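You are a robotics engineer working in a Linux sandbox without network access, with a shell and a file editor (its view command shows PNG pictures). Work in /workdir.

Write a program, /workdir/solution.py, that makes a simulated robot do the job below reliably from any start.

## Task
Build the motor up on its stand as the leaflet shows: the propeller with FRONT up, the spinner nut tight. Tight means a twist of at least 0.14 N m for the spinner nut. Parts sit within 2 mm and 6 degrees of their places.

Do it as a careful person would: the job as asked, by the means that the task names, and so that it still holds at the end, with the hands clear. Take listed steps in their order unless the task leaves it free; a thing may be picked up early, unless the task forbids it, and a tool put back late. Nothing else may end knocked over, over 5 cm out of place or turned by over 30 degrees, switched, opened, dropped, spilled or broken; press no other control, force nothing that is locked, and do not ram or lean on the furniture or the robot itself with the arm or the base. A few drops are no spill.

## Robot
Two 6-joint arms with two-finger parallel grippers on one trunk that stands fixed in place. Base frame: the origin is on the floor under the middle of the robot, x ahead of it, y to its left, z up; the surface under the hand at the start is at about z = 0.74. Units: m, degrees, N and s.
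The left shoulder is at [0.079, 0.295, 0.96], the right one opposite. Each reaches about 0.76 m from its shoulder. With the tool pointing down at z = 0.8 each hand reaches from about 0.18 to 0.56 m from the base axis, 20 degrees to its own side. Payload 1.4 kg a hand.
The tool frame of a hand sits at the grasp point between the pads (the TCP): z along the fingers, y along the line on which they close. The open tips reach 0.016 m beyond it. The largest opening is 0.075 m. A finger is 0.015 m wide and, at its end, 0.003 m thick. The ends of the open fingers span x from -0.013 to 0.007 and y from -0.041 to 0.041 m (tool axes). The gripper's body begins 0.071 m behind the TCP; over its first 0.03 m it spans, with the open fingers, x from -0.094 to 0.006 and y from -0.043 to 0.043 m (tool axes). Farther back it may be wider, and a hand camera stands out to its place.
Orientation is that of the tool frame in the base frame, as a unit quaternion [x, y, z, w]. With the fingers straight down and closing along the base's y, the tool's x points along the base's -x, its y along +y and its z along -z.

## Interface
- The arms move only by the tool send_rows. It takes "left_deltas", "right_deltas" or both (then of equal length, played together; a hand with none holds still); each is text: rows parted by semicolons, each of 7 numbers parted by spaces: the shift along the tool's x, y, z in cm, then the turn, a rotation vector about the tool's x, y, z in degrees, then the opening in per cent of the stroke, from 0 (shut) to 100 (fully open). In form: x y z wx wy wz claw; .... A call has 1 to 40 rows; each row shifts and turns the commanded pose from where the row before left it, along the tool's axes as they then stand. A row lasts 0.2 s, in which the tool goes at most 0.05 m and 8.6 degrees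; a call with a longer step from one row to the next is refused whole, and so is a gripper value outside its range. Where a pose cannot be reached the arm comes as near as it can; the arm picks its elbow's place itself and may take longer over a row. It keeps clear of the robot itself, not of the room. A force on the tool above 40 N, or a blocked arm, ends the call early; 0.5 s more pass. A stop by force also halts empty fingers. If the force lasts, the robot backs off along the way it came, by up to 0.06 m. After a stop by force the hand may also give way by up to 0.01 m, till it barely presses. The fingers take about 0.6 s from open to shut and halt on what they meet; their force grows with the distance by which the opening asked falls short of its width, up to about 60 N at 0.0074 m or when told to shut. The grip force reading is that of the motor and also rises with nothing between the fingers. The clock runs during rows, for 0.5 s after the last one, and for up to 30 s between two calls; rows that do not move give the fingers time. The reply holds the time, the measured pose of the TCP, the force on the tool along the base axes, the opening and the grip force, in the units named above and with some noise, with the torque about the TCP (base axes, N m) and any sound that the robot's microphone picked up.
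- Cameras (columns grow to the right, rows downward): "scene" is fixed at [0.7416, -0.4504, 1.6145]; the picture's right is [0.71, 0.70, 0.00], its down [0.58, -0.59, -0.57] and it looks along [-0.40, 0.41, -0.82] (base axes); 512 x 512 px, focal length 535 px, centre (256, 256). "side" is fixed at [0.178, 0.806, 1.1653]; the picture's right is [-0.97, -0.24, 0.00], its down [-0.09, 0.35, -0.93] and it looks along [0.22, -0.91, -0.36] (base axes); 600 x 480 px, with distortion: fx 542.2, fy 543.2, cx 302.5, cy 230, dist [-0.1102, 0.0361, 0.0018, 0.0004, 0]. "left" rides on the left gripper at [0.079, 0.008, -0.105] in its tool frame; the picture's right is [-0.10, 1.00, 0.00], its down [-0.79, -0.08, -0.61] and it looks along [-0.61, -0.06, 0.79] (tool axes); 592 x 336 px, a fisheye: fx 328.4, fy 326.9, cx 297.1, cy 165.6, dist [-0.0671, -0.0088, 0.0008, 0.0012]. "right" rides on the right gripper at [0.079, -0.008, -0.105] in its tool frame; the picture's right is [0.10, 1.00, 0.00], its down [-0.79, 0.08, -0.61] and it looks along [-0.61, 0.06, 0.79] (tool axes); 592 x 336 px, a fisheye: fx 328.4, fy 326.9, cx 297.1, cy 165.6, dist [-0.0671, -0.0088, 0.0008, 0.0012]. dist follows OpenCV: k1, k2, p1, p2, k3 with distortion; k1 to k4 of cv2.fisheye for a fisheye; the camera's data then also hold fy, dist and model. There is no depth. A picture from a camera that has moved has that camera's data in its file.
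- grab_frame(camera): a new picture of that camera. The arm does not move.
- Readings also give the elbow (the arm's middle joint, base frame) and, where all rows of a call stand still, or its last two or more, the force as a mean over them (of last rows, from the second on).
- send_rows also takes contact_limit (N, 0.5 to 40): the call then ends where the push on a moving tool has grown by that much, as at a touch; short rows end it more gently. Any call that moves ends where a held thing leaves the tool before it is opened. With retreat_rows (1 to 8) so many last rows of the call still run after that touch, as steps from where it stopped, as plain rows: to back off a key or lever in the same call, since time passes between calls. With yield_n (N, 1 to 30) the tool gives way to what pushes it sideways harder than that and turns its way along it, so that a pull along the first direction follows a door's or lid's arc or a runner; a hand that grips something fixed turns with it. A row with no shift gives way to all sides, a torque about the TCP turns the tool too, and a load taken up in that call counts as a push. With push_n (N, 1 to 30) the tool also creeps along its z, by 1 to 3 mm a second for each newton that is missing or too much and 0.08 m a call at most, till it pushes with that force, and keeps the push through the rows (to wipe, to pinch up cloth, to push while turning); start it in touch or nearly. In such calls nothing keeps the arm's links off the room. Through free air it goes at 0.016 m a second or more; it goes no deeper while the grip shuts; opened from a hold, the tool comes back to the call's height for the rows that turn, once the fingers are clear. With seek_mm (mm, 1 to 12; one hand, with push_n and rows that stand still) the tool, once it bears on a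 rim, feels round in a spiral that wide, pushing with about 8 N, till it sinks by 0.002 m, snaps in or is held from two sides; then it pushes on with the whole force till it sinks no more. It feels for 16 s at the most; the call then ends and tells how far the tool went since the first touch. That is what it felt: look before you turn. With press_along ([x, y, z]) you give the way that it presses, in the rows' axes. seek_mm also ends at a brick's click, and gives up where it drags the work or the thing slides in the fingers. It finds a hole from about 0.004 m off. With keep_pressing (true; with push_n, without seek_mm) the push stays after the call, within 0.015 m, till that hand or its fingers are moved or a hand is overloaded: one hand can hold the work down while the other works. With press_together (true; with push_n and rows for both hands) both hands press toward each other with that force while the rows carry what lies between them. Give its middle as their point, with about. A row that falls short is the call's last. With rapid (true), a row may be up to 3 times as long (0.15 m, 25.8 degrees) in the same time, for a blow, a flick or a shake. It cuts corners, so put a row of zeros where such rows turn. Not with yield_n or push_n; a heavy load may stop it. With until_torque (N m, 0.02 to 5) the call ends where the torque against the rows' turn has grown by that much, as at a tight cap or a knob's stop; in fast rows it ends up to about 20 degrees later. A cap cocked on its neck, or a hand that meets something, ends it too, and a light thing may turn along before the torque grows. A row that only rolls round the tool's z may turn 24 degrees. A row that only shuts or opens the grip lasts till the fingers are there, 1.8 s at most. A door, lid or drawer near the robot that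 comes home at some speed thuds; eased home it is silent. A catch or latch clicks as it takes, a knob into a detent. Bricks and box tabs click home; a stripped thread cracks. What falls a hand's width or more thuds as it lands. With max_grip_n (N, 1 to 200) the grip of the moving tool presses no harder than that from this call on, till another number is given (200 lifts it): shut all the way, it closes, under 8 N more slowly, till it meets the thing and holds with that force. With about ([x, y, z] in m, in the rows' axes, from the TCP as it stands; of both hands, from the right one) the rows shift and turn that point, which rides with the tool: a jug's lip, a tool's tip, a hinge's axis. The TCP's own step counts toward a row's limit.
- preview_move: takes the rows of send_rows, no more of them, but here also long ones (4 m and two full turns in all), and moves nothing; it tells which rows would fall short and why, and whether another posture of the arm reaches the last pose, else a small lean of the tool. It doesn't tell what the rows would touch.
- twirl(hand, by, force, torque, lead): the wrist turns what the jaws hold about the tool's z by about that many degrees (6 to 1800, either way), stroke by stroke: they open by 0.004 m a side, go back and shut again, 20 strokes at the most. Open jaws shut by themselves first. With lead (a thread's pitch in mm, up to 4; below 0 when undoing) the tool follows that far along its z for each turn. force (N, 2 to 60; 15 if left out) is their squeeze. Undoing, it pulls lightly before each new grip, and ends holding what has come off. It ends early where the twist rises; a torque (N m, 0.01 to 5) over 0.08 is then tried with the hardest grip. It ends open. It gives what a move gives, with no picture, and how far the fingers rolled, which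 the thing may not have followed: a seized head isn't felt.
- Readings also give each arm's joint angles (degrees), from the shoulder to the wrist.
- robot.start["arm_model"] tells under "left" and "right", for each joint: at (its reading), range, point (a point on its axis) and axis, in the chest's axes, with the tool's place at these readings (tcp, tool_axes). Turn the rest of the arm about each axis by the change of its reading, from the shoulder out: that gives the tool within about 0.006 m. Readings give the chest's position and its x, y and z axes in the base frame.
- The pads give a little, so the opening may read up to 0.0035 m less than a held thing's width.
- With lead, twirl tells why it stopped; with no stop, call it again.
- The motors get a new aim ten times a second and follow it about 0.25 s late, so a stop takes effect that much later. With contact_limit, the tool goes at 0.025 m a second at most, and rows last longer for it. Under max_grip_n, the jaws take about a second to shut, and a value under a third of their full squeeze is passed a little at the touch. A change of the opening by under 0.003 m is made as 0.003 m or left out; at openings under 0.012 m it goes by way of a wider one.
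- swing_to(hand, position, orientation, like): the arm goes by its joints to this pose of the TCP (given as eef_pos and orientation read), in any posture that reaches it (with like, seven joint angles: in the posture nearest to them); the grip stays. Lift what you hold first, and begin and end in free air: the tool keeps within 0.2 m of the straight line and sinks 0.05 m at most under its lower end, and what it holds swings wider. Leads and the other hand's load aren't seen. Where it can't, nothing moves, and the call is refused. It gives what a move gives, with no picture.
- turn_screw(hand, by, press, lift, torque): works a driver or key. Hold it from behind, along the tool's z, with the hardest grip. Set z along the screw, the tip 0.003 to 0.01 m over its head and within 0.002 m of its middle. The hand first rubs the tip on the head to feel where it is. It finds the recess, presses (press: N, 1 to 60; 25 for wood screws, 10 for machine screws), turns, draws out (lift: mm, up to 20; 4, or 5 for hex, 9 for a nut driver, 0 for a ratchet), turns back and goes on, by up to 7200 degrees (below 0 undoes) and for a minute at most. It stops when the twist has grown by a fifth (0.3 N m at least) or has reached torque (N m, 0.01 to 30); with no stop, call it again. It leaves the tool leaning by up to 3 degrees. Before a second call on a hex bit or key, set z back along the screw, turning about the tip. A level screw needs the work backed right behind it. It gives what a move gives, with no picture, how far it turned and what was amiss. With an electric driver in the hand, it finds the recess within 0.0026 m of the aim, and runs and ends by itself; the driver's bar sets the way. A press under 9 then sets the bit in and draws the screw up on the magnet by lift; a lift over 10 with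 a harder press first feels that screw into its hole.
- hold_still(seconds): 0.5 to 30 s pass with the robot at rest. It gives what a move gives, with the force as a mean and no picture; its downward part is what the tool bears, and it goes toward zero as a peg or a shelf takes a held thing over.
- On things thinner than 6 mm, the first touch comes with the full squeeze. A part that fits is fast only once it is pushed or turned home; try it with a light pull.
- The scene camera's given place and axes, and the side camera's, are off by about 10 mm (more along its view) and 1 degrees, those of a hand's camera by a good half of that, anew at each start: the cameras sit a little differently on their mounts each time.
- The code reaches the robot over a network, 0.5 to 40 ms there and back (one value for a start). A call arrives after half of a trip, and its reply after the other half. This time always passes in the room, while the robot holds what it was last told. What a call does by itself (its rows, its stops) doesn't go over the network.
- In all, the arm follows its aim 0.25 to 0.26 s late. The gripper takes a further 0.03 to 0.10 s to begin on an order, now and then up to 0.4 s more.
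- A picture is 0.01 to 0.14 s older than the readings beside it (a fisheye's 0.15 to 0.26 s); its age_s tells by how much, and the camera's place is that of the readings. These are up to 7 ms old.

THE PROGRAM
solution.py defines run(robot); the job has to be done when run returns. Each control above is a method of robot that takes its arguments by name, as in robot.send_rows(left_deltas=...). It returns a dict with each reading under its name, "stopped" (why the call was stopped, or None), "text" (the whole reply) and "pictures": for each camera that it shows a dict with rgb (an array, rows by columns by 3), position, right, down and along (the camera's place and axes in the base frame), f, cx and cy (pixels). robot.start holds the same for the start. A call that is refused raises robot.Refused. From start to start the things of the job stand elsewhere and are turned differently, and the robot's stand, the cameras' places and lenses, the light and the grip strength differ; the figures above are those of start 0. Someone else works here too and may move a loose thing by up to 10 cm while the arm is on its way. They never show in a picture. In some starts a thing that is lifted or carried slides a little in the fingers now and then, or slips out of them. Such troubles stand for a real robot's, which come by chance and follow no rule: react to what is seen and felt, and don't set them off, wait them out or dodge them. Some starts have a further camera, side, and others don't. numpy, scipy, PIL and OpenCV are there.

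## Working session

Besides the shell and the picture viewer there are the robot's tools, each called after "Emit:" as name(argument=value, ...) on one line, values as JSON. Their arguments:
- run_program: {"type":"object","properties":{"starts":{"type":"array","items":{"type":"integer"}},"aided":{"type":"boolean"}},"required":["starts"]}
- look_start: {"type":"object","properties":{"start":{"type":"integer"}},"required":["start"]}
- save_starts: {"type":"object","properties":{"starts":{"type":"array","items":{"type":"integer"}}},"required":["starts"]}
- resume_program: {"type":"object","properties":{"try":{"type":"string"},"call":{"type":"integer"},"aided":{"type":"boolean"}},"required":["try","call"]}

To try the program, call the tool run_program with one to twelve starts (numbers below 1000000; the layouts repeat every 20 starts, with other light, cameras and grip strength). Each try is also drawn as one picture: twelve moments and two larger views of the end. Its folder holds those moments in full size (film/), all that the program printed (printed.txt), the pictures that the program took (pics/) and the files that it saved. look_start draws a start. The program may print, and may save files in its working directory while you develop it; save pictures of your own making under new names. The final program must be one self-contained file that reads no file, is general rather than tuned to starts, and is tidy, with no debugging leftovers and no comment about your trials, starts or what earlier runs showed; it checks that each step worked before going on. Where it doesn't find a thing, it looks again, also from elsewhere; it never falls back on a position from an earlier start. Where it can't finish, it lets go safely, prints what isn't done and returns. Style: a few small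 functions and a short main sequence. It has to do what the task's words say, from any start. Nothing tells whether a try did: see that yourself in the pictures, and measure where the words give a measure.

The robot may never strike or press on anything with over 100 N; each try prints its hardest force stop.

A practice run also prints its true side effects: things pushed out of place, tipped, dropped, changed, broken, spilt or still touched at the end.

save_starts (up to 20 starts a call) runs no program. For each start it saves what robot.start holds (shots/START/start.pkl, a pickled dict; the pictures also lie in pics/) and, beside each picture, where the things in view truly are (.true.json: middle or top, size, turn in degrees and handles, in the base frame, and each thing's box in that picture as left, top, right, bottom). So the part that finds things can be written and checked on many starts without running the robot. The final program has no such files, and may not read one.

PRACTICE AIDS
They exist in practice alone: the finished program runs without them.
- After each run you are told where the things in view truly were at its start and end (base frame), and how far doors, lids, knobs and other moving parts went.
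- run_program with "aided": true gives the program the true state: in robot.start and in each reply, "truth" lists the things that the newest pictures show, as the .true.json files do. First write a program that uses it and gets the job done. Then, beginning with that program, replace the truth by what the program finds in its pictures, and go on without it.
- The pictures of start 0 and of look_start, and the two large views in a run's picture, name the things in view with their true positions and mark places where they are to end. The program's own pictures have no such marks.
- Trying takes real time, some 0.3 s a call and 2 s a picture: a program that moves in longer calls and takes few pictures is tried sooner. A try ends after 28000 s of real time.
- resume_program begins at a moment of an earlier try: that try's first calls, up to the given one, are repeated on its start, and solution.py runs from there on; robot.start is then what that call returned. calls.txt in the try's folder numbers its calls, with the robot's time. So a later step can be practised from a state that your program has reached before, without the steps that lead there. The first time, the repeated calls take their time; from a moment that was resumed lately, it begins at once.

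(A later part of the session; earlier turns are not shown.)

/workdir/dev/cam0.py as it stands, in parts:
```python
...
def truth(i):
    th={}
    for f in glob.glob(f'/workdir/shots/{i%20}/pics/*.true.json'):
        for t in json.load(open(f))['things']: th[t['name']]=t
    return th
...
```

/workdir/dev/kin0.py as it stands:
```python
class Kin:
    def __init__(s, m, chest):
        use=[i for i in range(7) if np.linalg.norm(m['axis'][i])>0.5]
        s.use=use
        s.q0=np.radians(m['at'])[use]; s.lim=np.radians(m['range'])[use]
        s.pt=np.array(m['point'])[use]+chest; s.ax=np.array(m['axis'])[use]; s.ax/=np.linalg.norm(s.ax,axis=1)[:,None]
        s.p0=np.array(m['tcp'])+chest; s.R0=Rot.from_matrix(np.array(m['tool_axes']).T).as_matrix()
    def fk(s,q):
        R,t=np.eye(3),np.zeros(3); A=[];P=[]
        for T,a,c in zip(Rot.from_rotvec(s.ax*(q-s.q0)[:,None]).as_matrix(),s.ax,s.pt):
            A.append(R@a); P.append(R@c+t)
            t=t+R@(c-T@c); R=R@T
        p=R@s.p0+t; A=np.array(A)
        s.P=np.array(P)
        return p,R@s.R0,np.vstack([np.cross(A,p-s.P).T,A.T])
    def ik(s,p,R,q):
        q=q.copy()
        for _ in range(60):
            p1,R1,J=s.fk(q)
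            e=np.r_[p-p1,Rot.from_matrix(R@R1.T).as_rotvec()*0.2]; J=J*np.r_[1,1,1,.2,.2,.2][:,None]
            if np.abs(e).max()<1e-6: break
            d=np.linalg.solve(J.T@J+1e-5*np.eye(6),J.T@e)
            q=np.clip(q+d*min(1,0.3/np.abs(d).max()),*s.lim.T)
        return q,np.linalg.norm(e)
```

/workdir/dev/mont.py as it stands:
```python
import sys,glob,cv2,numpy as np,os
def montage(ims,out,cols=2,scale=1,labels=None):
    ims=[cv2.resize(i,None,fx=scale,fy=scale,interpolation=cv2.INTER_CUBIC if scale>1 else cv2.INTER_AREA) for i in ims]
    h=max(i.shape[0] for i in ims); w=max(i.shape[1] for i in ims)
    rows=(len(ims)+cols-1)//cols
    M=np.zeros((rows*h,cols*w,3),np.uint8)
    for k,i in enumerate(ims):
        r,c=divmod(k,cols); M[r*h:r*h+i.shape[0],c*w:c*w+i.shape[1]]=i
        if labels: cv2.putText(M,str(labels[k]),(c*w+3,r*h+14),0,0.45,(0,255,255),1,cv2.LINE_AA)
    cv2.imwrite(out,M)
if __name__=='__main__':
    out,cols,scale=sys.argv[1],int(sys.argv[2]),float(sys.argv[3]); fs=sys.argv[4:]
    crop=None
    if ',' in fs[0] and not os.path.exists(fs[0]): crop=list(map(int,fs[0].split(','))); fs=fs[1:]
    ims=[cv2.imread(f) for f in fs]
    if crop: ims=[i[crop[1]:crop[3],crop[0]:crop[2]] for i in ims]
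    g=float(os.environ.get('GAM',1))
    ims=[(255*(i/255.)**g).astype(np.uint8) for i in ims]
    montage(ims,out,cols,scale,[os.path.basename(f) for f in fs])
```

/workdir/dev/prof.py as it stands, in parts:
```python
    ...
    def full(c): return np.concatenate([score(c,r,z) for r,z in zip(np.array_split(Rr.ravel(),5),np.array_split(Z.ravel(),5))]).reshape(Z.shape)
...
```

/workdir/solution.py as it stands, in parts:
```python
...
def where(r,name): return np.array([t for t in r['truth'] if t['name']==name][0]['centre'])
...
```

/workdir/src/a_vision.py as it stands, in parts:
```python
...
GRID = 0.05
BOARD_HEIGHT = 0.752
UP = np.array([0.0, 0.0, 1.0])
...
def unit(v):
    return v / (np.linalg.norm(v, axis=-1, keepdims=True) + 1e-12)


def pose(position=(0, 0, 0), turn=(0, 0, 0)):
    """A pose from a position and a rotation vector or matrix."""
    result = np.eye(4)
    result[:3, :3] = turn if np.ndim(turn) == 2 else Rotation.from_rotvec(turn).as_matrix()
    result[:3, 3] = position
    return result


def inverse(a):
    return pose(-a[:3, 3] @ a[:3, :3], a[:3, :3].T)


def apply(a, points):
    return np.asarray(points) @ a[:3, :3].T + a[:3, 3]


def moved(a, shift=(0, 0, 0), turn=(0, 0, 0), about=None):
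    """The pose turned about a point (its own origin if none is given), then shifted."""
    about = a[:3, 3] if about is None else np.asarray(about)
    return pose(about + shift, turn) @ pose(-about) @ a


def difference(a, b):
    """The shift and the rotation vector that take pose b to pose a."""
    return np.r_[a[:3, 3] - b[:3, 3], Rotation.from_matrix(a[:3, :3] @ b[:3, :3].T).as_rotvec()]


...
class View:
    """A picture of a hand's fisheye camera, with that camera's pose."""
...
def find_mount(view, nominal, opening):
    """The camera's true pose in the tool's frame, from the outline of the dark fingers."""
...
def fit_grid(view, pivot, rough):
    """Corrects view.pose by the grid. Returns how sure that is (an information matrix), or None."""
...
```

```bash
cd /workdir && cat > src/b_arm.py <<'EOF'


# ---------------------------------------------------------------- the arms

JOINTS = [0, 1, 3, 4, 5, 6]
FRICTION = np.radians([0.27, 0.72, 0.51, 0.41, 0.34, 0.38])    # how far a motor trails its aim
PLAY = np.radians([0.15, 0, 0, 0, 0.05, 0.05])                 # how far a link trails its motor
LEAST_ELBOW = np.radians(32)
STROKE = 0.075


class Trouble(Exception):
    """A step did not work."""


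class Kinematics:
    def __init__(self, model, chest):
        self.home = np.radians(model['at'])[JOINTS]
        self.limits = np.radians(np.array(model['range'])[JOINTS] + [3, -3])
        self.limits[2, 0] = LEAST_ELBOW
        self.points = np.array(model['point'])[JOINTS] + chest
        self.axes = unit(np.array(model['axis'])[JOINTS])
        self.tool = pose(model['tcp'] + chest, Rotation.from_matrix(np.transpose(model['tool_axes'])).as_matrix())

    def forward(self, joints):
        """The tool's pose and its Jacobian."""
        chain, axes, points = np.eye(4), [], []
        turns = Rotation.from_rotvec(self.axes * (joints - self.home)[:, None]).as_matrix()
        for turn, axis, point in zip(turns, self.axes, self.points):
            axes.append(chain[:3, :3] @ axis)
            points.append(apply(chain, point))
            chain = chain @ pose(point - turn @ point, turn)
        tool = chain @ self.tool
        return tool, np.hstack([np.cross(axes, tool[:3, 3] - points), axes]).T

    def solve(self, target, joints):
        """The joints that come nearest to a pose, and whether they reach it."""
        weights = np.array([1, 1, 1, 0.15, 0.15, 0.15])
        for _ in range(40):
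            tool, jacobian = self.forward(joints)
            miss, jacobian = difference(target, tool) * weights, jacobian * weights[:, None]
            if np.abs(miss).max() < 1e-5:
                return joints, True
            pull = jacobian.T @ miss
            jacobian = jacobian * np.where(pull > 0, joints < self.limits[:, 1], joints > self.limits[:, 0])
            step = np.linalg.solve(jacobian.T @ jacobian + 1e-5 * np.eye(6), jacobian.T @ miss)
            joints = np.clip(joints + step / max(1, np.abs(step).max() / 0.3), *self.limits.T)
        return joints, False


class Arm:
    """One arm, moved in the board's frame. Each picture of the grid improves its calibration."""

    def __init__(self, robot, side):
        self.robot, self.side = robot, side
        self.chain = Kinematics(robot.start['arm_model'][side], np.array(robot.start['chest position']))
        self.base, self.offsets = pose(-UP * BOARD_HEIGHT), np.zeros(6)
        self.doubt = np.diag(np.r_[[0.03] * 6, 0.03, 0.03, 0.005, [0.01] * 3] ** 2)
        self.joints, self.heading, self.opening = self.chain.home, np.zeros(6), STROKE
        self.read(robot.start)
        self.aim = self.joints
        view = View(robot.start['pictures'][side])
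        self.mount = find_mount(view, inverse(self.chain.tool) @ view.pose, self.width)
        self.calibrate(view)

    def read(self, reply):
        self.reply, self.width = reply, reply[f'{self.side}_gripper_width']
        motors = np.radians(reply[f'{self.side}_joint angles'])[JOINTS]
        tool, jacobian = self.chain.forward(motors)
        motors = motors + np.linalg.pinv(jacobian[:3]) @ (reply[f'{self.side}_eef_pos'] - tool[:3, 3])
        self.joints = np.clip(self.joints, motors - PLAY, motors + PLAY)
        self.motors = motors  #DBG

    def tool_at(self, joints):
        return self.base @ self.chain.forward(joints + self.offsets)[0]

    @property
    def tool(self):
        return self.tool_at(self.joints)

    def joints_for(self, target, near):
        self.chain.limits += self.offsets[:, None]
        joints, reached = self.chain.solve(inverse(self.base) @ target, near + self.offsets)
        self.chain.limits -= self.offsets[:, None]
        return joints - self.offsets, reached

    def reaches(self, *targets):
        return all(self.joints_for(target, self.chain.home)[1] for target in targets)

    @property
    def shoulder(self):
        return apply(self.base, self.chain.points[0])

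    def bearing(self, point):
        x, y = (point - self.shoulder)[:2]
        return np.degrees(np.arctan2(y, x))

    def calibrate(self, view):
        """Places a picture by the grid and lets a Kalman filter learn the arm's errors from it."""
        tool = self.tool
        lever = np.cross(np.eye(3), tool[:3, 3] - self.shoulder).T
        slope = np.hstack([self.chain.forward(self.joints + self.offsets)[1],
                           np.block([[np.eye(3), lever], [np.zeros((3, 3)), np.eye(3)]])])
        expected = slope @ self.doubt @ slope.T
        view.pose = tool @ self.mount
        information = fit_grid(view, tool[:3, 3], rough=np.trace(expected[3:, 3:]) > 0.02 ** 2)
        if information is not None:
            miss = difference(view.pose @ inverse(self.mount), tool)
            noise = 4 * np.linalg.inv(information) + np.diag(np.r_[[1e-4] * 3, [1e-3] * 3] ** 2)
            gain = self.doubt @ slope.T @ np.linalg.inv(expected + noise)
            change = gain @ miss
            self.doubt = self.doubt - gain @ slope @ self.doubt
            self.offsets = self.offsets + change[:6]
            self.base = moved(self.base, change[6:9], change[9:], self.shoulder)
            log('  grid', self.side, view.stats[:2], 'miss', mmdeg(miss), 'sd', np.sqrt(np.diag(noise))[:3] * 1e3)  #DBG
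        else:  #DBG
            log('  NO GRID', self.side, getattr(view, 'stats', None))  #DBG
        view.pose = self.tool @ self.mount
        view.grippers = [(self.tool, self.width)]
        keep(view, self)  #DBG
        return view

    def look(self):
        reply = self.robot.grab_frame(camera=self.side)
        note_truth(reply)  #DBG
        return self.calibrate(View(reply['pictures'][self.side]))

    def command(self, joints):
        """The pose to ask for so that the links get to these joints in spite of friction and play."""
        return self.chain.forward(joints + self.heading * (FRICTION + PLAY))[0]

    def follow(self, path, touching=False, **options):
        """Runs through joint positions, one a row. In free air, the next move makes up for what is missed."""
        before, rows, at = self.joints, [], self.command(self.aim)
        for joints in path:
            self.heading = np.where(np.abs(joints - self.aim) > 1e-4, np.sign(joints - self.aim), self.heading)
            self.aim = joints
            step = difference(inverse(at) @ self.command(joints), np.eye(4))
            shift, turn = np.round(step[:3] * 100, 2), np.round(np.degrees(step[3:]), 1)
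            at = at @ pose(shift / 100, np.radians(turn))
            rows.append(' '.join(f'{v:.2f}' for v in (*shift, *turn, 100 * self.opening / STROKE)))
        for first in range(0, len(rows), 40):
            self.read(self.robot.send_rows(**{f'{self.side}_deltas': '; '.join(rows[first:first + 40])}, **options))
            if self.reply['stopped']:
                break
        log_move(self, len(rows), touching, options)  #DBG
        self.doubt[:6, :6] += np.eye(6) * (0.001 + 0.003 * min(1, np.abs(self.joints - before).max() / 0.3)) ** 2
        if self.reply['stopped'] or not touching:
            self.aim = self.joints
        if self.reply['stopped']:
            raise Trouble(self.reply['stopped'])

    def line(self, *targets, speed=0.15):
        """Joint positions along straight lines through the poses."""
        path = [self.aim]
        for target in targets:
            start = self.tool_at(path[-1])
            way = difference(target, start)
            count = int(max(np.linalg.norm(way[:3]) / (0.2 * speed), np.linalg.norm(way[3:]) / 0.1)) + 1
            for share in np.arange(1, count + 1) / count:
                path.append(self.joints_for(moved(start, way[:3] * share, way[3:] * share), path[-1])[0])
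        return path[1:]

    def move(self, *targets, speed=0.15, **options):
        self.follow(self.line(*targets, speed=speed), **options)

    def grip(self, opening, **options):
        self.opening = opening
        self.follow([self.aim] * 3, touching=True, **options)
EOF
cat > src/debug.py <<'EOF'
import pickle, time  #DBG
np.set_printoptions(precision=2, suppress=True, linewidth=200)  #DBG
KEPT, TRUTH, LOGF, FITS = [], {}, [], []  #DBG
def log(*a):  #DBG
    if not LOGF: LOGF.append(open('log.txt', 'w'))  #DBG
    print(*[round(float(x), 3) if isinstance(x, (float, np.floating)) else x for x in a], file=LOGF[0], flush=True)  #DBG
def mmdeg(d): return np.r_[d[:3] * 1e3, np.degrees(d[3:])]  #DBG
def note_truth(r):  #DBG
    for t in r.get('truth', []): TRUTH[t['name']] = t  #DBG
def keep(view, arm):  #DBG
    view.index = len(KEPT); log('  view', view.index)  #DBG
    KEPT.append(dict(rgb=view.rgb.astype(np.uint8), pose=view.pose, focal=view.focal, centre=view.centre, lens=view.lens, grippers=view.grippers, on_grid=view.on_grid, side=arm.side, mount=arm.mount, motors=arm.motors, truth=dict(TRUTH), t=arm.reply['t']))  #DBG
def log_move(arm, n, touching, options):  #DBG
    r, s = arm.reply, arm.side  #DBG
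    extra = [l for l in r['text'].split('\n') if not l.startswith(('t:', 'left_', 'right_', 'chest', 'left joints', 'right joints'))]  #DBG
    log('  t', r['t'], s[0], n, 'T' if touching else '-', options or '', 'at', arm.tool[:3, 3] * 1e3, 'err', mmdeg(difference(arm.tool, arm.tool_at(arm.aim))), 'F', r.get(s + '_mean force', r[s + '_wrist_force']), 'M', r[s + '_ft_torque'], 'w', arm.width * 1e3, r[s + '_finger_force'], extra or '')  #DBG
def log_fit(tag, shape, views, where, fit):  #DBG
    FITS.append((tag, shape.name, [v.index for v in views], where, fit))  #DBG
    log(' FIT', tag, shape.name, [v.index for v in views], where[:3, 3] * 1e3, 'tilt', np.degrees(where[:2, 2]), 'fit', fit)  #DBG
def dump():  #DBG
    pickle.dump((KEPT, FITS), open('views.pkl', 'wb'))  #DBG
EOF
cat > src/x1.py <<'EOF'


def hand(point, pitch, yaw, at=(0, 0, 0)):
    """The tool pose that leans forward by pitch, faces along yaw and has its own point `at` on the point."""
    turn = Rotation.from_euler('yz', [180 - pitch, yaw], degrees=True).as_matrix()
    return pose(point - turn @ at, turn)

def run(robot):
    try:
        note_truth(robot.start)
        L, R = Arm(robot, 'left'), Arm(robot, 'right')
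        R.move(hand(np.array([.3,-.35,.2]),10,0))
        A=L; p0=np.array([.40,0.08,.14]); rng=np.random.default_rng(0)
        A.move(hand(p0+[-.05,.05,.05],5,-20)); A.look()
        for k in range(7):
            p=p0+rng.normal(0,0.01 if k%2 else 0.003,3); T=hand(p,20,A.bearing(p)); p0=p
            out=[]
            for i in range(4):
                A.move(T,speed=0.03); e0=difference(A.tool,T)[:3]*1e3; A.look(); out.append(np.r_[e0,difference(A.tool,T)[:3]*1e3].round(1))
            T=moved(T,-UP*0.008); A.move(T,speed=0.01); e0=difference(A.tool,T)[:3]*1e3; A.look(); out.append(np.r_[e0,difference(A.tool,T)[:3]*1e3].round(1))
            print(*out)
    finally:
        dump()
EOF
cat > dev/build.sh <<'EOF'
#!/bin/sh
cd /workdir/src && cat a_vision.py debug.py b_arm.py "$@" > ../solution.py && python3 -m py_compile ../solution.py
EOF
chmod +x dev/build.sh; dev/build.sh x1.py
```

```text
(no output)
```

Emit:
run_program(starts=[4,5], aided=true)

```text
start 4: the program ran to its end; ended at 44 s after 73 calls; force stops 0; side effects: none; picture: runs/007_start4/film.png
truly, at the start (base frame, m): wound stator middle [0.342, 0.325, 0.763], turned -179.0 degrees; motor bell middle [0.52, 0.276, 0.785], turned 153.0 degrees; drive hub middle [0.328, 0.175, 0.768], turned -90.0 degrees; spinner backplate middle [0.328, -0.205, 0.766], turned -90.0 degrees; large propeller middle [0.453, -0.25, 0.769], turned -90.0 degrees; propeller washer middle [0.328, -0.285, 0.766], turned -90.0 degrees; spinner nut middle [0.443, 0.315, 0.77], turned -90.0 degrees; motor stand middle [0.368, -0.015, 0.794], turned -90.0 degrees; motor board middle [0.358, -0.015, 0.755], turned -90.0 degrees; motor leaflet middle [0.674, -0.117, 0.873], turned -87.0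 degrees
truly, at the end (base frame, m): wound stator middle [0.342, 0.325, 0.763], turned -179.0 degrees; motor bell middle [0.52, 0.276, 0.785], turned 153.0 degrees; drive hub middle [0.328, 0.175, 0.768], turned -90.0 degrees; spinner backplate middle [0.328, -0.205, 0.766], turned -90.0 degrees; large propeller middle [0.453, -0.25, 0.769], turned -90.0 degrees; propeller washer middle [0.328, -0.285, 0.766], turned -90.0 degrees; spinner nut middle [0.443, 0.315, 0.77], turned -90.0 degrees; motor stand middle [0.368, -0.015, 0.794], turned -90.0 degrees; motor board middle [0.358, -0.015, 0.755], turned -90.0 degrees; motor leaflet middle [0.674, -0.117, 0.873], turned -87.0 degrees; trailing edge strip middle [0.58, -0.528, 0.755], turned 6.0 degrees; top spar middle [0.583, -0.58, 0.756], turned 0.0 degrees; leading edge dowel middle [0.583, -0.614, 0.756], turned 0.0 degrees; rear spar middle [0.582, -0.646, 0.757], turned 0.0 degrees
[-0.9 -1.  -1.8  0.3 -5.  -1.7] [ 1.   1.3 -2.1 -0.3 -1.4 -4.2] [-0.5  0.9  2.9  1.4  1.6  3.3] [ 1.9 -1.   1.5  1.7  0.6  3.1] [-2.2 -0.3 -2.1 -2.4 -0.7 -2.3]
[-0.2 -0.7  0.4 -0.5 -0.5 -0.8] [ 1.3  0.3 -0.7  1.2 -0.5  0. ] [-1.4  1.2 -0.1 -0.2  1.6  0.1] [-0.1 -0.7  1.1 -0.8 -0.1  0.7] [ 0.5 -0.8  0.4  0.5 -1.3  0.9]
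[ 0.3  2.7 -0.5 -0.2  2.7 -1.7] [ 0.3 -1.4 -0.3  0.8 -0.4 -0.2] [ 0.2 -1.2  1.6 -0.  -2.   0.7] [-0.2 -0.8 -1.4  0.  -1.9  0.4] [-0.3  2.9 -1.3 -0.1  3.2 -0.7]
[-0.  -1.7  0.8 -0.1 -1.3 -0.1] [ 1.6 -0.1  0.2  1.1 -0.3  0.1] [-0.4 -0.1  0.4 -0.1  0.2  0.6] [-0.9  0.4 -0.2 -0.7  0.3 -0. ] [-0.7 -0.3  1.3 -0.6 -0.4  1.6]
[-1.9  1.  -5.5 -1.5  0.3 -5.7] [ 0.6 -0.7  3.1 -0.9 -0.1  0.7] [ 4.3 -1.   3.5  5.1 -0.5  5.4] [-2.1  1.7 -2.7 -1.4  0.9 -1.2] [-0.6 -1.2  0.6 -1.4 -1.  -0.1]
[ 0.9  0.3 -3.   0.5  0.5 -4.8] [-0.2  0.   1.9  0.7  0.   2.8] [ 0.3 -0.   1.1 -0.1 -0.1  2. ] [-0.6  0.8 -1.1 -0.8  0.9 -1.3] [ 0.7 -0.8  1.6  0.6 -1.1  2. ]
[-1.2  1.4 -2.6 -2.2  1.8 -4.5] [ 2.1 -1.1  2.   2.  -0.3  1.2] [-3.1  0.5 -2.1 -0.2  0.1  0.5] [-0.1 -0.1  0.5 -1.2 -0.3  0.2] [ 1.4  0.1  2.2  0.9 -0.   2.5]

start 5: the program ran to its end; ended at 42 s after 73 calls; force stops 0; side effects: none; picture: runs/007_start5/film.png
truly, at the start (base frame, m): wound stator middle [0.286, 0.235, 0.763], turned -80.0 degrees; motor bell middle [0.256, -0.049, 0.785], turned -73.0 degrees; drive hub middle [0.328, 0.125, 0.768], turned -90.0 degrees; spinner backplate middle [0.328, -0.255, 0.766], turned -90.0 degrees; large propeller middle [0.453, -0.3, 0.769], turned -90.0 degrees; propeller washer middle [0.328, -0.335, 0.766], turned -90.0 degrees; spinner nut middle [0.443, 0.265, 0.77], turned -90.0 degrees; motor stand middle [0.368, -0.065, 0.794], turned -90.0 degrees; motor board middle [0.358, -0.065, 0.755], turned -90.0 degrees; motor leaflet middle [0.66, -0.129, 0.873], turned -90.0 degrees
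truly, at the end (base frame, m): wound stator middle [0.286, 0.235, 0.763], turned -80.0 degrees; motor bell middle [0.256, -0.049, 0.785], turned -73.0 degrees; drive hub middle [0.328, 0.125, 0.768], turned -90.0 degrees; spinner backplate middle [0.328, -0.255, 0.766], turned -90.0 degrees; large propeller middle [0.453, -0.3, 0.769], turned -90.0 degrees; propeller washer middle [0.328, -0.335, 0.766], turned -90.0 degrees; spinner nut middle [0.443, 0.265, 0.77], turned -90.0 degrees; motor stand middle [0.368, -0.065, 0.794], turned -90.0 degrees; motor board middle [0.358, -0.065, 0.755], turned -90.0 degrees; motor leaflet middle [0.66, -0.129, 0.873], turned -90.0 degrees; trailing edge strip middle [0.58, -0.578, 0.755], turned 6.0 degrees; top spar middle [0.583, -0.63, 0.756], turned 0.0 degrees
[-0.3  1.5 -0.5  2.   2.7 -2.6] [ 0.5 -0.5 -2.3 -0.  -0.2 -4.9] [-0.6  0.1  1.3 -0.7 -0.5  1.2] [ 0.7 -1.  -0.7  0.5 -1.   0.1] [-0.7  0.5  1.8 -0.2 -0.   2.3]
[ 0.6 -0.4  0.3  0.8  0.9  0.2] [-0.1 -0.   1.2 -0.2 -0.2  0.3] [ 0.1 -1.   0.6  0.  -1.4  0.3] [ 0.   0.3 -1.2 -0.3 -0.9 -0.9] [0.1 1.4 1.3 0.6 2.4 1.9]
[-2.3  0.4 -2.9 -2.6  0.2 -3.1] [ 0.9  0.   0.2  0.5 -0.2 -0.4] [-0.2  0.6 -0.2 -0.   0.9 -0.2] [ 0.4 -1.9  0.2  0.7 -1.3  0.3] [0.8 0.6 1.9 0.8 0.1 2.7]
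[-1.3  0.6 -3.9 -0.5  0.4 -4.3] [ 0.4 -0.3  2.7 -0.5  0.   1.2] [ 1.7 -0.5  1.   1.6 -0.7  2.3] [-2.1  0.5 -0.8 -0.7  0.2  0.4] [ 0.5 -0.4  0.5 -0.2 -0.2  0.2]
[-0.9  0.3 -2.5 -1.3  0.4 -4.6] [-0.5 -0.4  0.8 -0.5 -0.7  1.2] [2.2 0.6 1.9 1.6 0.4 2.6] [ 0.4 -0.8 -0.4  1.4  0.1  0. ] [-0.9 -0.3  0.4 -0.9 -0.6  0.8]
[-1.3  1.1 -2.1 -1.9  1.4 -4. ] [ 0.6  0.1  0.1 -0.4  0.6 -0.5] [ 0.5 -0.   0.6  1.7 -1.2  3. ] [-0.4 -0.2 -0.9  1.  -0.7  0.8] [-0.4 -0.6  1.2 -0.9 -0.3  1.2]
[-0.2  1.2 -3.  -1.8  0.7 -5.2] [ 1.8 -1.7  3.1  1.9 -1.1  3. ] [-0.8 -0.   1.1  0.1  0.4  2. ] [-0.1  0.3 -2.1 -0.2  0.5 -0.9] [-0.3 -0.5  2.  -0.  -0.3  1.4]
```

```bash
cd /workdir && python3 -c "import matplotlib; print(matplotlib.__version__)"; cat > src/x2.py <<'EOF'


def hand(point, pitch, yaw, at=(0, 0, 0)):
    turn = Rotation.from_euler('yz', [180 - pitch, yaw], degrees=True).as_matrix()
    return pose(point - turn @ at, turn)

def run(robot):
    global FRICTION, PLAY
    FRICTION=FRICTION*0; PLAY=PLAY*0
    D=[]
    try:
        L, R = Arm(robot, 'left'), Arm(robot, 'right')
        for A in (R,L):
            s=1 if A is L else -1
            p0=np.array([.38,0.14*s,.13])
            A.move(hand(p0+[-.05,.05*s,.05],5,-20*s),touching=True); A.look()
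            A.move(hand(p0,15,A.bearing(p0)),touching=True); q0=A.aim
            d=np.radians([.3,-.8,.57,-.46,.38,.42])
            u=np.r_[np.arange(0,2.5,.25),np.arange(2.5,-2.5,-.25),np.arange(-2.5,2.51,.5),-2,2,-1.5,1.5,-3,3,-1.2,1.2]
            for a in u:
                A.follow([q0+d*a],touching=True)
                v=View(robot.grab_frame(camera=A.side)['pictures'][A.side]); v.pose=A.tool@A.mount
                I=fit_grid(v,A.tool[:3,3],True)
                D.append((A.side,a,A.aim,A.motors,A.joints_for(v.pose@inverse(A.mount),A.joints)[0],I is not None,A.reply[A.side+'_wrist_force'],A.reply[A.side+'_ft_torque'],A.chain.forward(A.motors)[1]))
            A.move(hand(np.array([.3,.35*s,.2]),10,0),touching=True)
    finally:
        pickle.dump(D,open('D.pkl','wb'))
EOF
dev/build.sh x2.py
```

```text
Traceback (most recent call last):
  File "<string>", line 1, in <module>
    import matplotlib; print(matplotlib.__version__)
    ^^^^^^^^^^^^^^^^^
ModuleNotFoundError: No module named 'matplotlib'
```

Emit:
run_program(starts=[4,5], aided=true)

```text
start 4: the program ran to its end; ended at 118 s after 204 calls; force stops 0; side effects: none; picture: runs/008_start4/film.png
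truly, at the start (base frame, m): wound stator middle [0.342, 0.325, 0.763], turned -179.0 degrees; motor bell middle [0.52, 0.276, 0.785], turned 153.0 degrees; drive hub middle [0.328, 0.175, 0.768], turned -90.0 degrees; spinner backplate middle [0.328, -0.205, 0.766], turned -90.0 degrees; large propeller middle [0.453, -0.25, 0.769], turned -90.0 degrees; propeller washer middle [0.328, -0.285, 0.766], turned -90.0 degrees; spinner nut middle [0.443, 0.315, 0.77], turned -90.0 degrees; motor stand middle [0.368, -0.015, 0.794], turned -90.0 degrees; motor board middle [0.358, -0.015, 0.755], turned -90.0 degrees; motor leaflet middle [0.674, -0.117, 0.873], turned -87.0 degrees
truly, at the end (base frame, m): wound stator middle [0.342, 0.325, 0.763], turned -179.0 degrees; motor bell middle [0.52, 0.276, 0.785], turned 153.0 degrees; drive hub middle [0.328, 0.175, 0.768], turned -90.0 degrees; spinner backplate middle [0.328, -0.205, 0.766], turned -90.0 degrees; large propeller middle [0.453, -0.25, 0.769], turned -90.0 degrees; propeller washer middle [0.328, -0.285, 0.766], turned -90.0 degrees; spinner nut middle [0.443, 0.315, 0.77], turned -90.0 degrees; trailing edge strip middle [0.58, -0.528, 0.755], turned 6.0 degrees; top spar middle [0.583, -0.58, 0.756], turned 0.0 degrees; motor stand middle [0.368, -0.015, 0.794], turned -90.0 degrees; motor board middle [0.358, -0.015, 0.755], turned -90.0 degrees; leading edge dowel middle [0.583, -0.614, 0.756], turned 0.0 degrees; rear spar middle [0.582, -0.646, 0.757], turned 0.0 degrees

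start 5: the program ran to its end; ended at 122 s after 204 calls; force stops 0; side effects: none; picture: runs/008_start5/film.png
truly, at the start (base frame, m): wound stator middle [0.286, 0.235, 0.763], turned -80.0 degrees; motor bell middle [0.256, -0.049, 0.785], turned -73.0 degrees; drive hub middle [0.328, 0.125, 0.768], turned -90.0 degrees; spinner backplate middle [0.328, -0.255, 0.766], turned -90.0 degrees; large propeller middle [0.453, -0.3, 0.769], turned -90.0 degrees; propeller washer middle [0.328, -0.335, 0.766], turned -90.0 degrees; spinner nut middle [0.443, 0.265, 0.77], turned -90.0 degrees; motor stand middle [0.368, -0.065, 0.794], turned -90.0 degrees; motor board middle [0.358, -0.065, 0.755], turned -90.0 degrees; motor leaflet middle [0.66, -0.129, 0.873], turned -90.0 degrees
truly, at the end (base frame, m): wound stator middle [0.286, 0.235, 0.763], turned -80.0 degrees; motor bell middle [0.256, -0.049, 0.785], turned -73.0 degrees; drive hub middle [0.328, 0.125, 0.768], turned -90.0 degrees; spinner backplate middle [0.328, -0.255, 0.766], turned -90.0 degrees; large propeller middle [0.453, -0.3, 0.769], turned -90.0 degrees; propeller washer middle [0.328, -0.335, 0.766], turned -90.0 degrees; spinner nut middle [0.443, 0.265, 0.77], turned -90.0 degrees; motor stand middle [0.368, -0.065, 0.794], turned -90.0 degrees; motor board middle [0.358, -0.065, 0.755], turned -90.0 degrees; trailing edge strip middle [0.58, -0.578, 0.755], turned 6.0 degrees; top spar middle [0.583, -0.63, 0.756], turned 0.0 degrees; motor leaflet middle [0.66, -0.129, 0.873], turned -90.0 degrees; leading edge dowel middle [0.583, -0.664, 0.756], turned 0.0 degrees
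```

```bash
cd /workdir/dev && cat > plot.py <<'EOF'
import numpy as np, cv2
from mont import montage
COL=[(200,0,0),(0,0,220),(0,150,0),(0,140,200),(150,0,150),(0,0,0)]
def plot(series,w=260,h=260,xl=None,yl=None,grid=None,dots=True):
    im=np.full((h,w,3),255,np.uint8)
    X=np.concatenate([s[0] for s in series]); Y=np.concatenate([s[1] for s in series])
    xl=xl or (X.min(),X.max()); yl=yl or (Y.min(),Y.max())
    f=lambda x,y:np.column_stack([(np.asarray(x)-xl[0])/(xl[1]-xl[0]+1e-12)*(w-10)+5,h-5-(np.asarray(y)-yl[0])/(yl[1]-yl[0]+1e-12)*(h-10)])
    if grid:
        for g in np.arange(np.ceil(yl[0]/grid)*grid,yl[1],grid):
            y=int(f([0],[g])[0,1]); cv2.line(im,(0,y),(w,y),(215,215,215) if abs(g)>1e-9 else (140,140,140)); cv2.putText(im,'%g'%round(g,3),(w-35,y),0,.3,(0,0,0))
    for k,s in enumerate(series):
        p=(f(*s)*16).astype(np.int32); cv2.polylines(im,[p],False,COL[k%6],1,cv2.LINE_AA,4)
        if dots:
            for q in p: cv2.circle(im,tuple(q),24,COL[k%6],-1,cv2.LINE_AA,4)
    cv2.rectangle(im,(0,0),(w-1,h-1),(0,0,0))
    return im
EOF
cat > t3.py <<'EOF'
import pickle,numpy as np
from plot import *
ims=[]
for st in (4,5):
  D=pickle.load(open(f'../runs/008_start{st}/D.pkl','rb'))
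  for side in ('left','right'):
    d=[x for x in D if x[0]==side]
    c,m,l=(np.degrees([x[k] for x in d]) for k in (2,3,4))
    n=np.arange(len(d))
    for j in range(6):
        e=l[:,j]-m[:,j]
        ims.append(plot([(n,c[:,j]-m[:,j]),(n,e-np.median(e)),(n,(m[:,j]-c[0,j]))],yl=(-1.2,1.2),grid=.2,w=320,h=300))
montage(ims,'../view/a.png',6)
EOF
python3 t3.py
```

```text
(no output)
```

View /workdir/view/a.png

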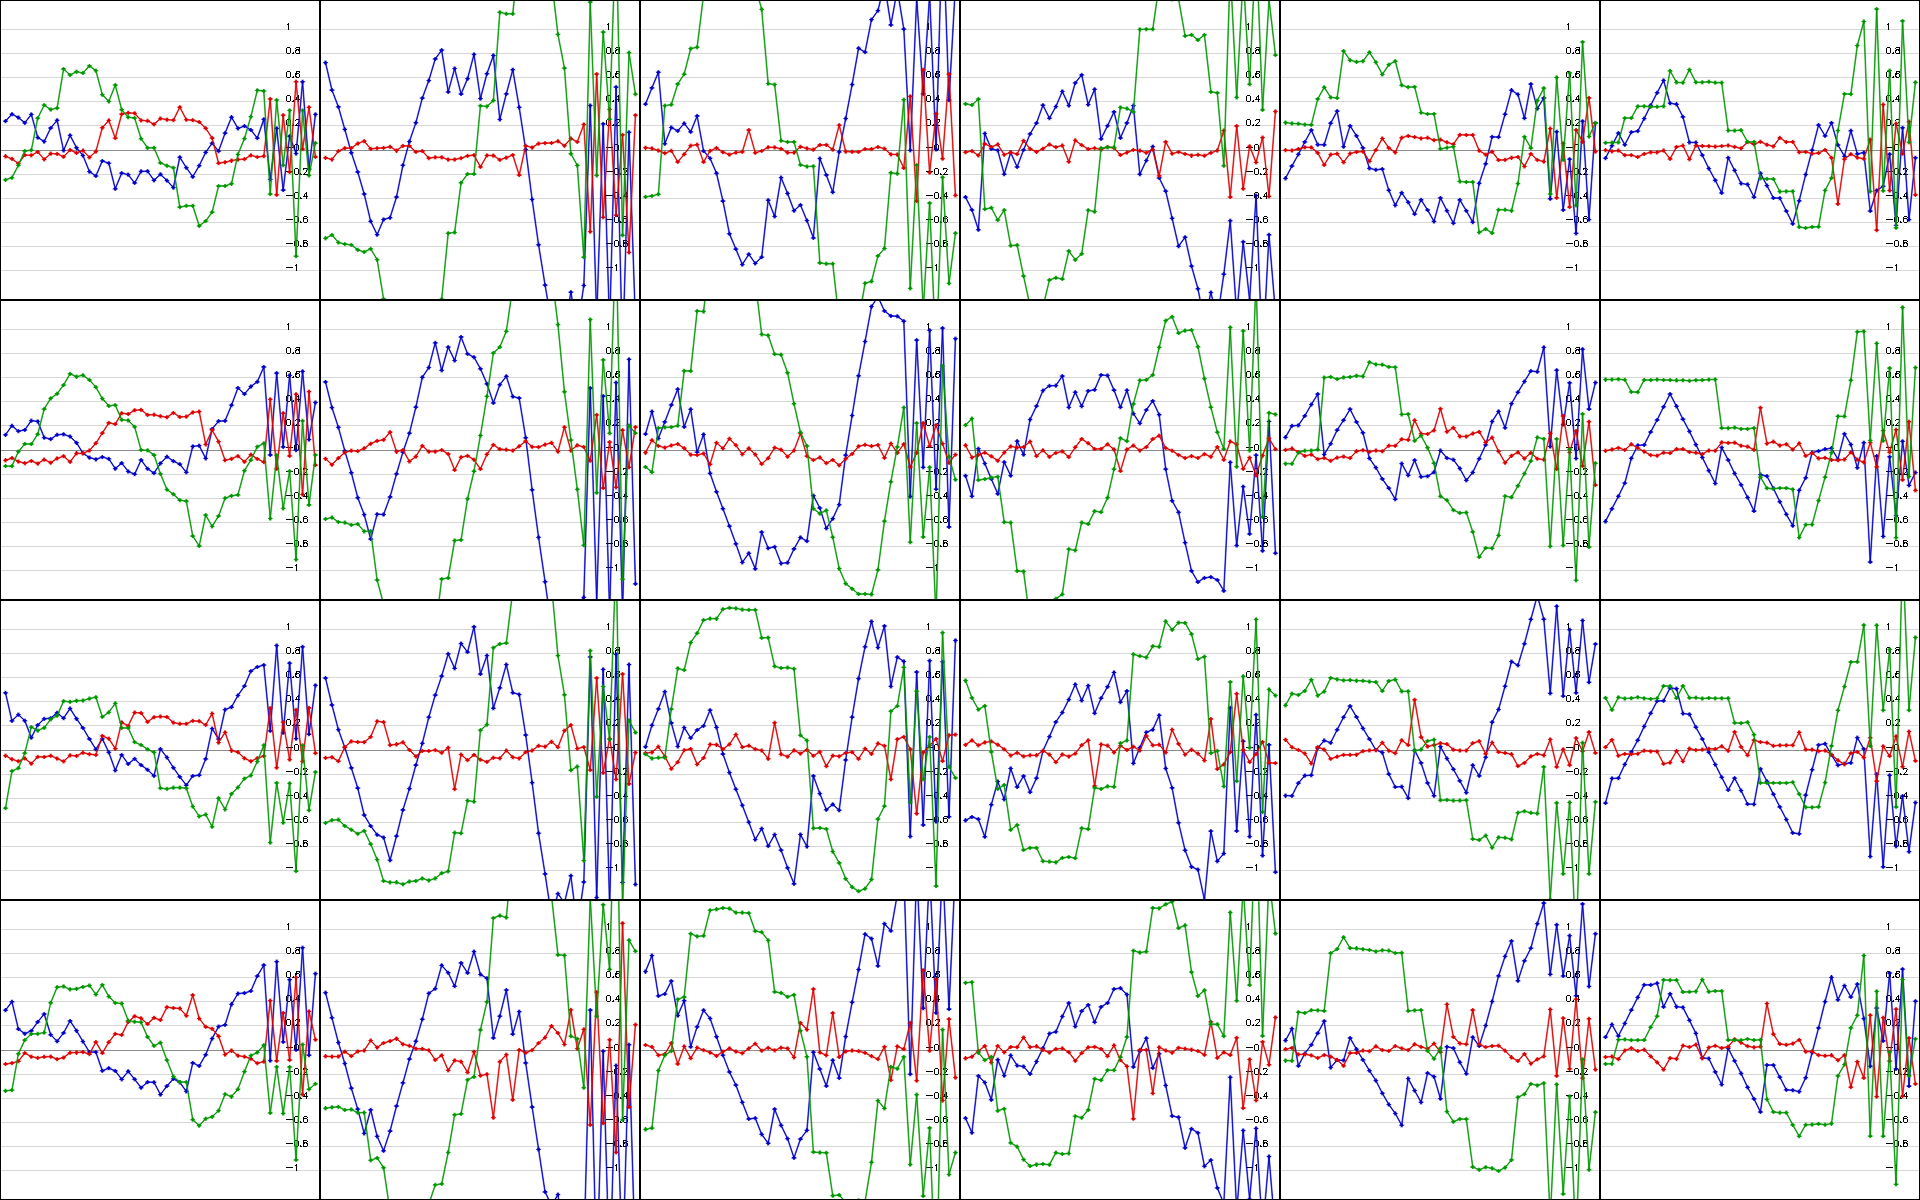

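```bash
cd /workdir && python3 - <<'EOF'
s=open('src/b_arm.py').read()
s=s.replace("before, rows, at = self.joints, [], self.command(self.aim)","before, rows, at = self.joints, [], self.commanded")
s=s.replace("        self.aim = self.joints\n        view =","        self.aim = self.joints\n        self.commanded = self.command(self.aim)\n        view =")
s=s.replace("        if self.reply['stopped'] or not touching:\n            self.aim = self.joints\n","        self.commanded = at\n        if self.reply['stopped'] or not touching:\n            self.aim = self.joints\n            self.commanded = self.command(self.aim)\n")
open('src/b_arm.py','w').write(s)
EOF
cat > src/x2.py <<'EOF'


def hand(point, pitch, yaw, at=(0, 0, 0)):
    turn = Rotation.from_euler('yz', [180 - pitch, yaw], degrees=True).as_matrix()
    return pose(point - turn @ at, turn)

def run(robot):
    global FRICTION, PLAY
    FRICTION=FRICTION*0; PLAY=PLAY*0
    D=[]
    try:
        L, R = Arm(robot, 'left'), Arm(robot, 'right')
        R.move(hand(np.array([.3,-.35,.2]),10,0),touching=True)
        A=L;s=1
        p0=np.array([.42,0.08*s,.13])
        A.move(hand(p0+[-.05,.05*s,.05],5,-20*s),touching=True); A.follow([A.aim]*2,True); A.look()
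        A.move(hand(p0,15,A.bearing(p0)),touching=True); q0=A.aim
        d=np.radians([.4,.8,-.57,-.46,.38,.42])
        rng=np.random.default_rng(0); P=rng.normal(0,.0015,(8,3))
        for name,u in (('step',[-5,-5,0]),('ramp2',[-5,-5,-2.5,0]),('ramp4',[-6,-6,-4.5,-3,-1.5,0]),('ramp8',[-6,-6,-3.5,-3,-2.5,-2,-1.5,-1,-.5,0]),('ease',[-8,-8,-5,-3,-1.5,-.5,0]),
                       ('dither',list(np.linspace(2.5,.8,10)*(-1)**np.arange(10))+[0])):
            M=[];C=[]
            for p in P:
                T=hand(p0+p,15,A.bearing(p0)); q=A.joints_for(T,q0)[0]
                A.follow([q+d*a for a in u+[0,0]],touching=True)
                v=View(robot.grab_frame(camera=A.side)['pictures'][A.side]); v.pose=A.tool@A.mount
                I=fit_grid(v,A.tool[:3,3],True); U=v.pose@inverse(A.mount)
                M.append(np.r_[mmdeg(difference(A.tool,T))[:3],np.degrees(A.motors-q)]); C.append(np.r_[mmdeg(difference(U,T))[:3],np.degrees(A.joints_for(U,q)[0]-q)])
            print(name,'mot',np.mean(M[1:],0)[3:],np.std(M[1:],0)[:3],'\n   cam',np.std(C[1:],0))
            D.append((name,M,C))
    finally:
        pickle.dump(D,open('D.pkl','wb'))
EOF
dev/build.sh x2.py
```

```text
(no output)
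```

Emit:
run_program(starts=[4,5], aided=true)

```text
start 4: the program ran to its end; ended at 138 s after 101 calls; force stops 0; side effects: none; picture: runs/009_start4/film.png
truly, at the start (base frame, m): wound stator middle [0.342, 0.325, 0.763], turned -179.0 degrees; motor bell middle [0.52, 0.276, 0.785], turned 153.0 degrees; drive hub middle [0.328, 0.175, 0.768], turned -90.0 degrees; spinner backplate middle [0.328, -0.205, 0.766], turned -90.0 degrees; large propeller middle [0.453, -0.25, 0.769], turned -90.0 degrees; propeller washer middle [0.328, -0.285, 0.766], turned -90.0 degrees; spinner nut middle [0.443, 0.315, 0.77], turned -90.0 degrees; motor stand middle [0.368, -0.015, 0.794], turned -90.0 degrees; motor board middle [0.358, -0.015, 0.755], turned -90.0 degrees; motor leaflet middle [0.674, -0.117, 0.873], turned -87.0 degrees
truly, at the end (base frame, m): wound stator middle [0.342, 0.325, 0.763], turned -179.0 degrees; motor bell middle [0.52, 0.276, 0.785], turned 153.0 degrees; drive hub middle [0.328, 0.175, 0.768], turned -90.0 degrees; spinner backplate middle [0.328, -0.205, 0.766], turned -90.0 degrees; large propeller middle [0.453, -0.25, 0.769], turned -90.0 degrees; propeller washer middle [0.328, -0.285, 0.766], turned -90.0 degrees; spinner nut middle [0.443, 0.315, 0.77], turned -90.0 degrees; motor stand middle [0.368, -0.015, 0.794], turned -90.0 degrees; motor board middle [0.358, -0.015, 0.755], turned -90.0 degrees; motor leaflet middle [0.674, -0.117, 0.873], turned -87.0 degrees; trailing edge strip middle [0.58, -0.528, 0.755], turned 6.0 degrees; top spar middle [0.583, -0.58, 0.756], turned 0.0 degrees; leading edge dowel middle [0.583, -0.614, 0.756], turned 0.0 degrees; rear spar middle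 [0.582, -0.646, 0.757], turned 0.0 degrees
step mot [-0.18 -1.03  0.51  0.34 -0.38 -0.23] [0.75 1.27 0.71] 
   cam [0.76 1.29 0.61 0.14 0.17 0.34 0.23 0.12 0.16]
ramp2 mot [-0.16 -0.75  0.36  0.46 -0.41 -0.24] [0.92 0.6  0.97] 
   cam [0.9  0.57 0.98 0.04 0.14 0.3  0.18 0.06 0.07]
ramp4 mot [-0.11 -0.76  0.68  0.32 -0.44 -0.27] [0.64 0.35 0.39] 
   cam [0.63 0.33 0.36 0.09 0.11 0.17 0.21 0.12 0.11]
ramp8 mot [-0.23 -0.65  0.48  0.3  -0.52 -0.32] [1.02 0.67 0.51] 
   cam [0.96 0.7  0.5  0.06 0.16 0.23 0.17 0.08 0.12]
ease mot [-0.31 -0.7   0.37  0.49 -0.62 -0.4 ] [0.87 0.57 0.78] 
   cam [0.84 0.62 0.76 0.06 0.14 0.26 0.29 0.1  0.09]
dither mot [ 0.04  0.22  0.05  0.01  0.03 -0.01] [0.53 0.66 0.66] 
   cam [0.6  0.5  0.7  0.04 0.13 0.19 0.18 0.09 0.11]

start 5: the program ran to its end; ended at 138 s after 101 calls; force stops 0; side effects: none; picture: runs/009_start5/film.png
truly, at the start (base frame, m): wound stator middle [0.286, 0.235, 0.763], turned -80.0 degrees; motor bell middle [0.256, -0.049, 0.785], turned -73.0 degrees; drive hub middle [0.328, 0.125, 0.768], turned -90.0 degrees; spinner backplate middle [0.328, -0.255, 0.766], turned -90.0 degrees; large propeller middle [0.453, -0.3, 0.769], turned -90.0 degrees; propeller washer middle [0.328, -0.335, 0.766], turned -90.0 degrees; spinner nut middle [0.443, 0.265, 0.77], turned -90.0 degrees; motor stand middle [0.368, -0.065, 0.794], turned -90.0 degrees; motor board middle [0.358, -0.065, 0.755], turned -90.0 degrees; motor leaflet middle [0.66, -0.129, 0.873], turned -90.0 degrees
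truly, at the end (base frame, m): wound stator middle [0.286, 0.235, 0.763], turned -80.0 degrees; motor bell middle [0.256, -0.049, 0.785], turned -73.0 degrees; drive hub middle [0.328, 0.125, 0.768], turned -90.0 degrees; spinner backplate middle [0.328, -0.255, 0.766], turned -90.0 degrees; large propeller middle [0.453, -0.3, 0.769], turned -90.0 degrees; propeller washer middle [0.328, -0.335, 0.766], turned -90.0 degrees; spinner nut middle [0.443, 0.265, 0.77], turned -90.0 degrees; motor stand middle [0.368, -0.065, 0.794], turned -90.0 degrees; motor board middle [0.358, -0.065, 0.755], turned -90.0 degrees; motor leaflet middle [0.66, -0.129, 0.873], turned -90.0 degrees; trailing edge strip middle [0.58, -0.578, 0.755], turned 6.0 degrees; top spar middle [0.583, -0.63, 0.756], turned 0.0 degrees
step mot [-0.36 -0.98  0.73  0.18 -0.39 -0.43] [0.59 0.73 0.58] 
   cam [0.61 0.83 0.61 0.11 0.25 0.38 0.31 0.09 0.11]
ramp2 mot [-0.3  -0.78  0.55  0.35 -0.41 -0.42] [0.55 0.52 0.81] 
   cam [0.59 0.42 0.87 0.07 0.15 0.24 0.25 0.16 0.1 ]
ramp4 mot [-0.31 -0.78  0.8   0.17 -0.51 -0.32] [0.92 0.26 0.39] 
   cam [0.97 0.27 0.34 0.06 0.09 0.17 0.15 0.13 0.09]
ramp8 mot [-0.31 -0.64  0.47  0.58 -0.51 -0.35] [1.04 0.69 0.43] 
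   cam [0.7  0.57 0.32 0.07 0.19 0.31 0.23 0.12 0.12]
ease mot [-0.35 -0.7   0.59  0.57 -0.59 -0.36] [0.31 0.25 0.26] 
   cam [0.31 0.21 0.3  0.05 0.07 0.15 0.13 0.09 0.04]
dither mot [-0.    0.1   0.16  0.02  0.07  0.02] [0.42 0.42 0.51] 
   cam [0.45 0.31 0.47 0.04 0.08 0.19 0.14 0.11 0.07]
```

```bash
cd /workdir && python3 - <<'EOF'
import pickle,numpy as np,sys
np.set_printoptions(precision=2,suppress=True,linewidth=170)
D=pickle.load(open('runs/009_start4/D.pkl','rb'))
for n,M,C in D[2::3]: print(n); print(np.array(M))
sys.path.insert(0,'dev')
from cam0 import truth
for k,t in truth(4).items(): print({a:b for a,b in t.items() if a!='box'})
EOF
```

```text
ramp4
[[-3.38  1.7   2.46 -0.07 -0.61  0.37  0.63 -0.35 -0.11]
 [-4.05  2.01  1.97 -0.08 -0.8   0.79  0.35 -0.49 -0.47]
 [-3.37  2.1   2.36 -0.23 -0.73  0.59  0.44 -0.69 -0.31]
 [-3.87  2.34  2.36 -0.09 -0.76  0.64  0.53 -0.31 -0.13]
 [-3.27  1.54  2.47 -0.09 -0.65  0.44  0.52 -0.44 -0.17]
 [-3.97  1.22  1.5   0.06 -0.6   0.58  0.43 -0.29 -0.26]
 [-2.03  1.85  2.83 -0.19 -0.84  0.69  0.06 -0.42 -0.38]
 [-3.25  2.    2.19 -0.16 -0.97  1.05 -0.07 -0.47 -0.16]]
dither
[[-0.57  0.29 -2.39  0.03  0.1   0.39 -0.35  0.05 -0.01]
 [-0.54  1.1  -0.77 -0.03 -0.03  0.21 -0.01  0.13 -0.07]
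 [-1.34  0.28 -2.08  0.03  0.24  0.07  0.14 -0.07  0.08]
 [-1.35  0.23 -1.8   0.13  0.22  0.04  0.18  0.18  0.17]
 [-0.55  0.23 -3.17  0.06  0.26  0.3  -0.32  0.08 -0.18]
 [-0.36 -0.9  -1.57  0.12  0.21  0.02 -0.14 -0.01  0.04]
 [ 0.09 -0.56 -1.75  0.01  0.43 -0.3   0.13 -0.11  0.01]
 [-0.05  0.89 -1.75 -0.06  0.25 -0.01  0.06  0.04 -0.16]]
{'name': 'wound stator', 'centre': [0.342, 0.325, 0.763], 'size': [0.041, 0.041, 0.022], 'yaw': -179.0, 'tilt': 0, 'foot_top_z': [0.752, 0.774]}
{'name': 'motor bell', 'centre': [0.52, 0.276, 0.785], 'size': [0.05, 0.05, 0.067], 'yaw': 153.0, 'tilt': 0, 'foot_top_z': [0.752, 0.819]}
{'name': 'drive hub', 'centre': [0.328, 0.175, 0.768], 'size': [0.026, 0.026, 0.008], 'yaw': -90.0, 'tilt': 0, 'foot_top_z': [0.764, 0.772]}
{'name': 'spinner backplate', 'centre': [0.328, -0.205, 0.766], 'size': [0.046, 0.046, 0.005], 'yaw': -90.0, 'tilt': 0, 'foot_top_z': [0.764, 0.769]}
{'name': 'large propeller', 'centre': [0.453, -0.25, 0.769], 'size': [0.28, 0.027, 0.011], 'yaw': -90.0, 'tilt': 0, 'foot_top_z': [0.764, 0.775]}
{'name': 'propeller washer', 'centre': [0.328, -0.285, 0.766], 'size': [0.024, 0.024, 0.004], 'yaw': -90.0, 'tilt': 0, 'foot_top_z': [0.764, 0.768]}
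{'name': 'spinner nut', 'centre': [0.443, 0.315, 0.77], 'size': [0.026, 0.026, 0.036], 'yaw': -90.0, 'tilt': 0, 'foot_top_z': [0.752, 0.787]}
{'name': 'motor stand', 'centre': [0.368, -0.015, 0.794], 'size': [0.124, 0.104, 0.084], 'yaw': -90.0, 'tilt': 0, 'foot_top_z': [0.752, 0.836]}
{'name': 'motor board', 'centre': [0.358, -0.015, 0.755], 'size': [0.82, 0.36, 0.03], 'yaw': -90.0, 'tilt': 0, 'foot_top_z': [0.74, 0.77]}
{'name': 'motor leaflet', 'centre': [0.674, -0.117, 0.873], 'size': [0.42, 0.193, 0.265], 'yaw': -87.0, 'tilt': 0, 'foot_top_z': [0.74, 1.005]}
```

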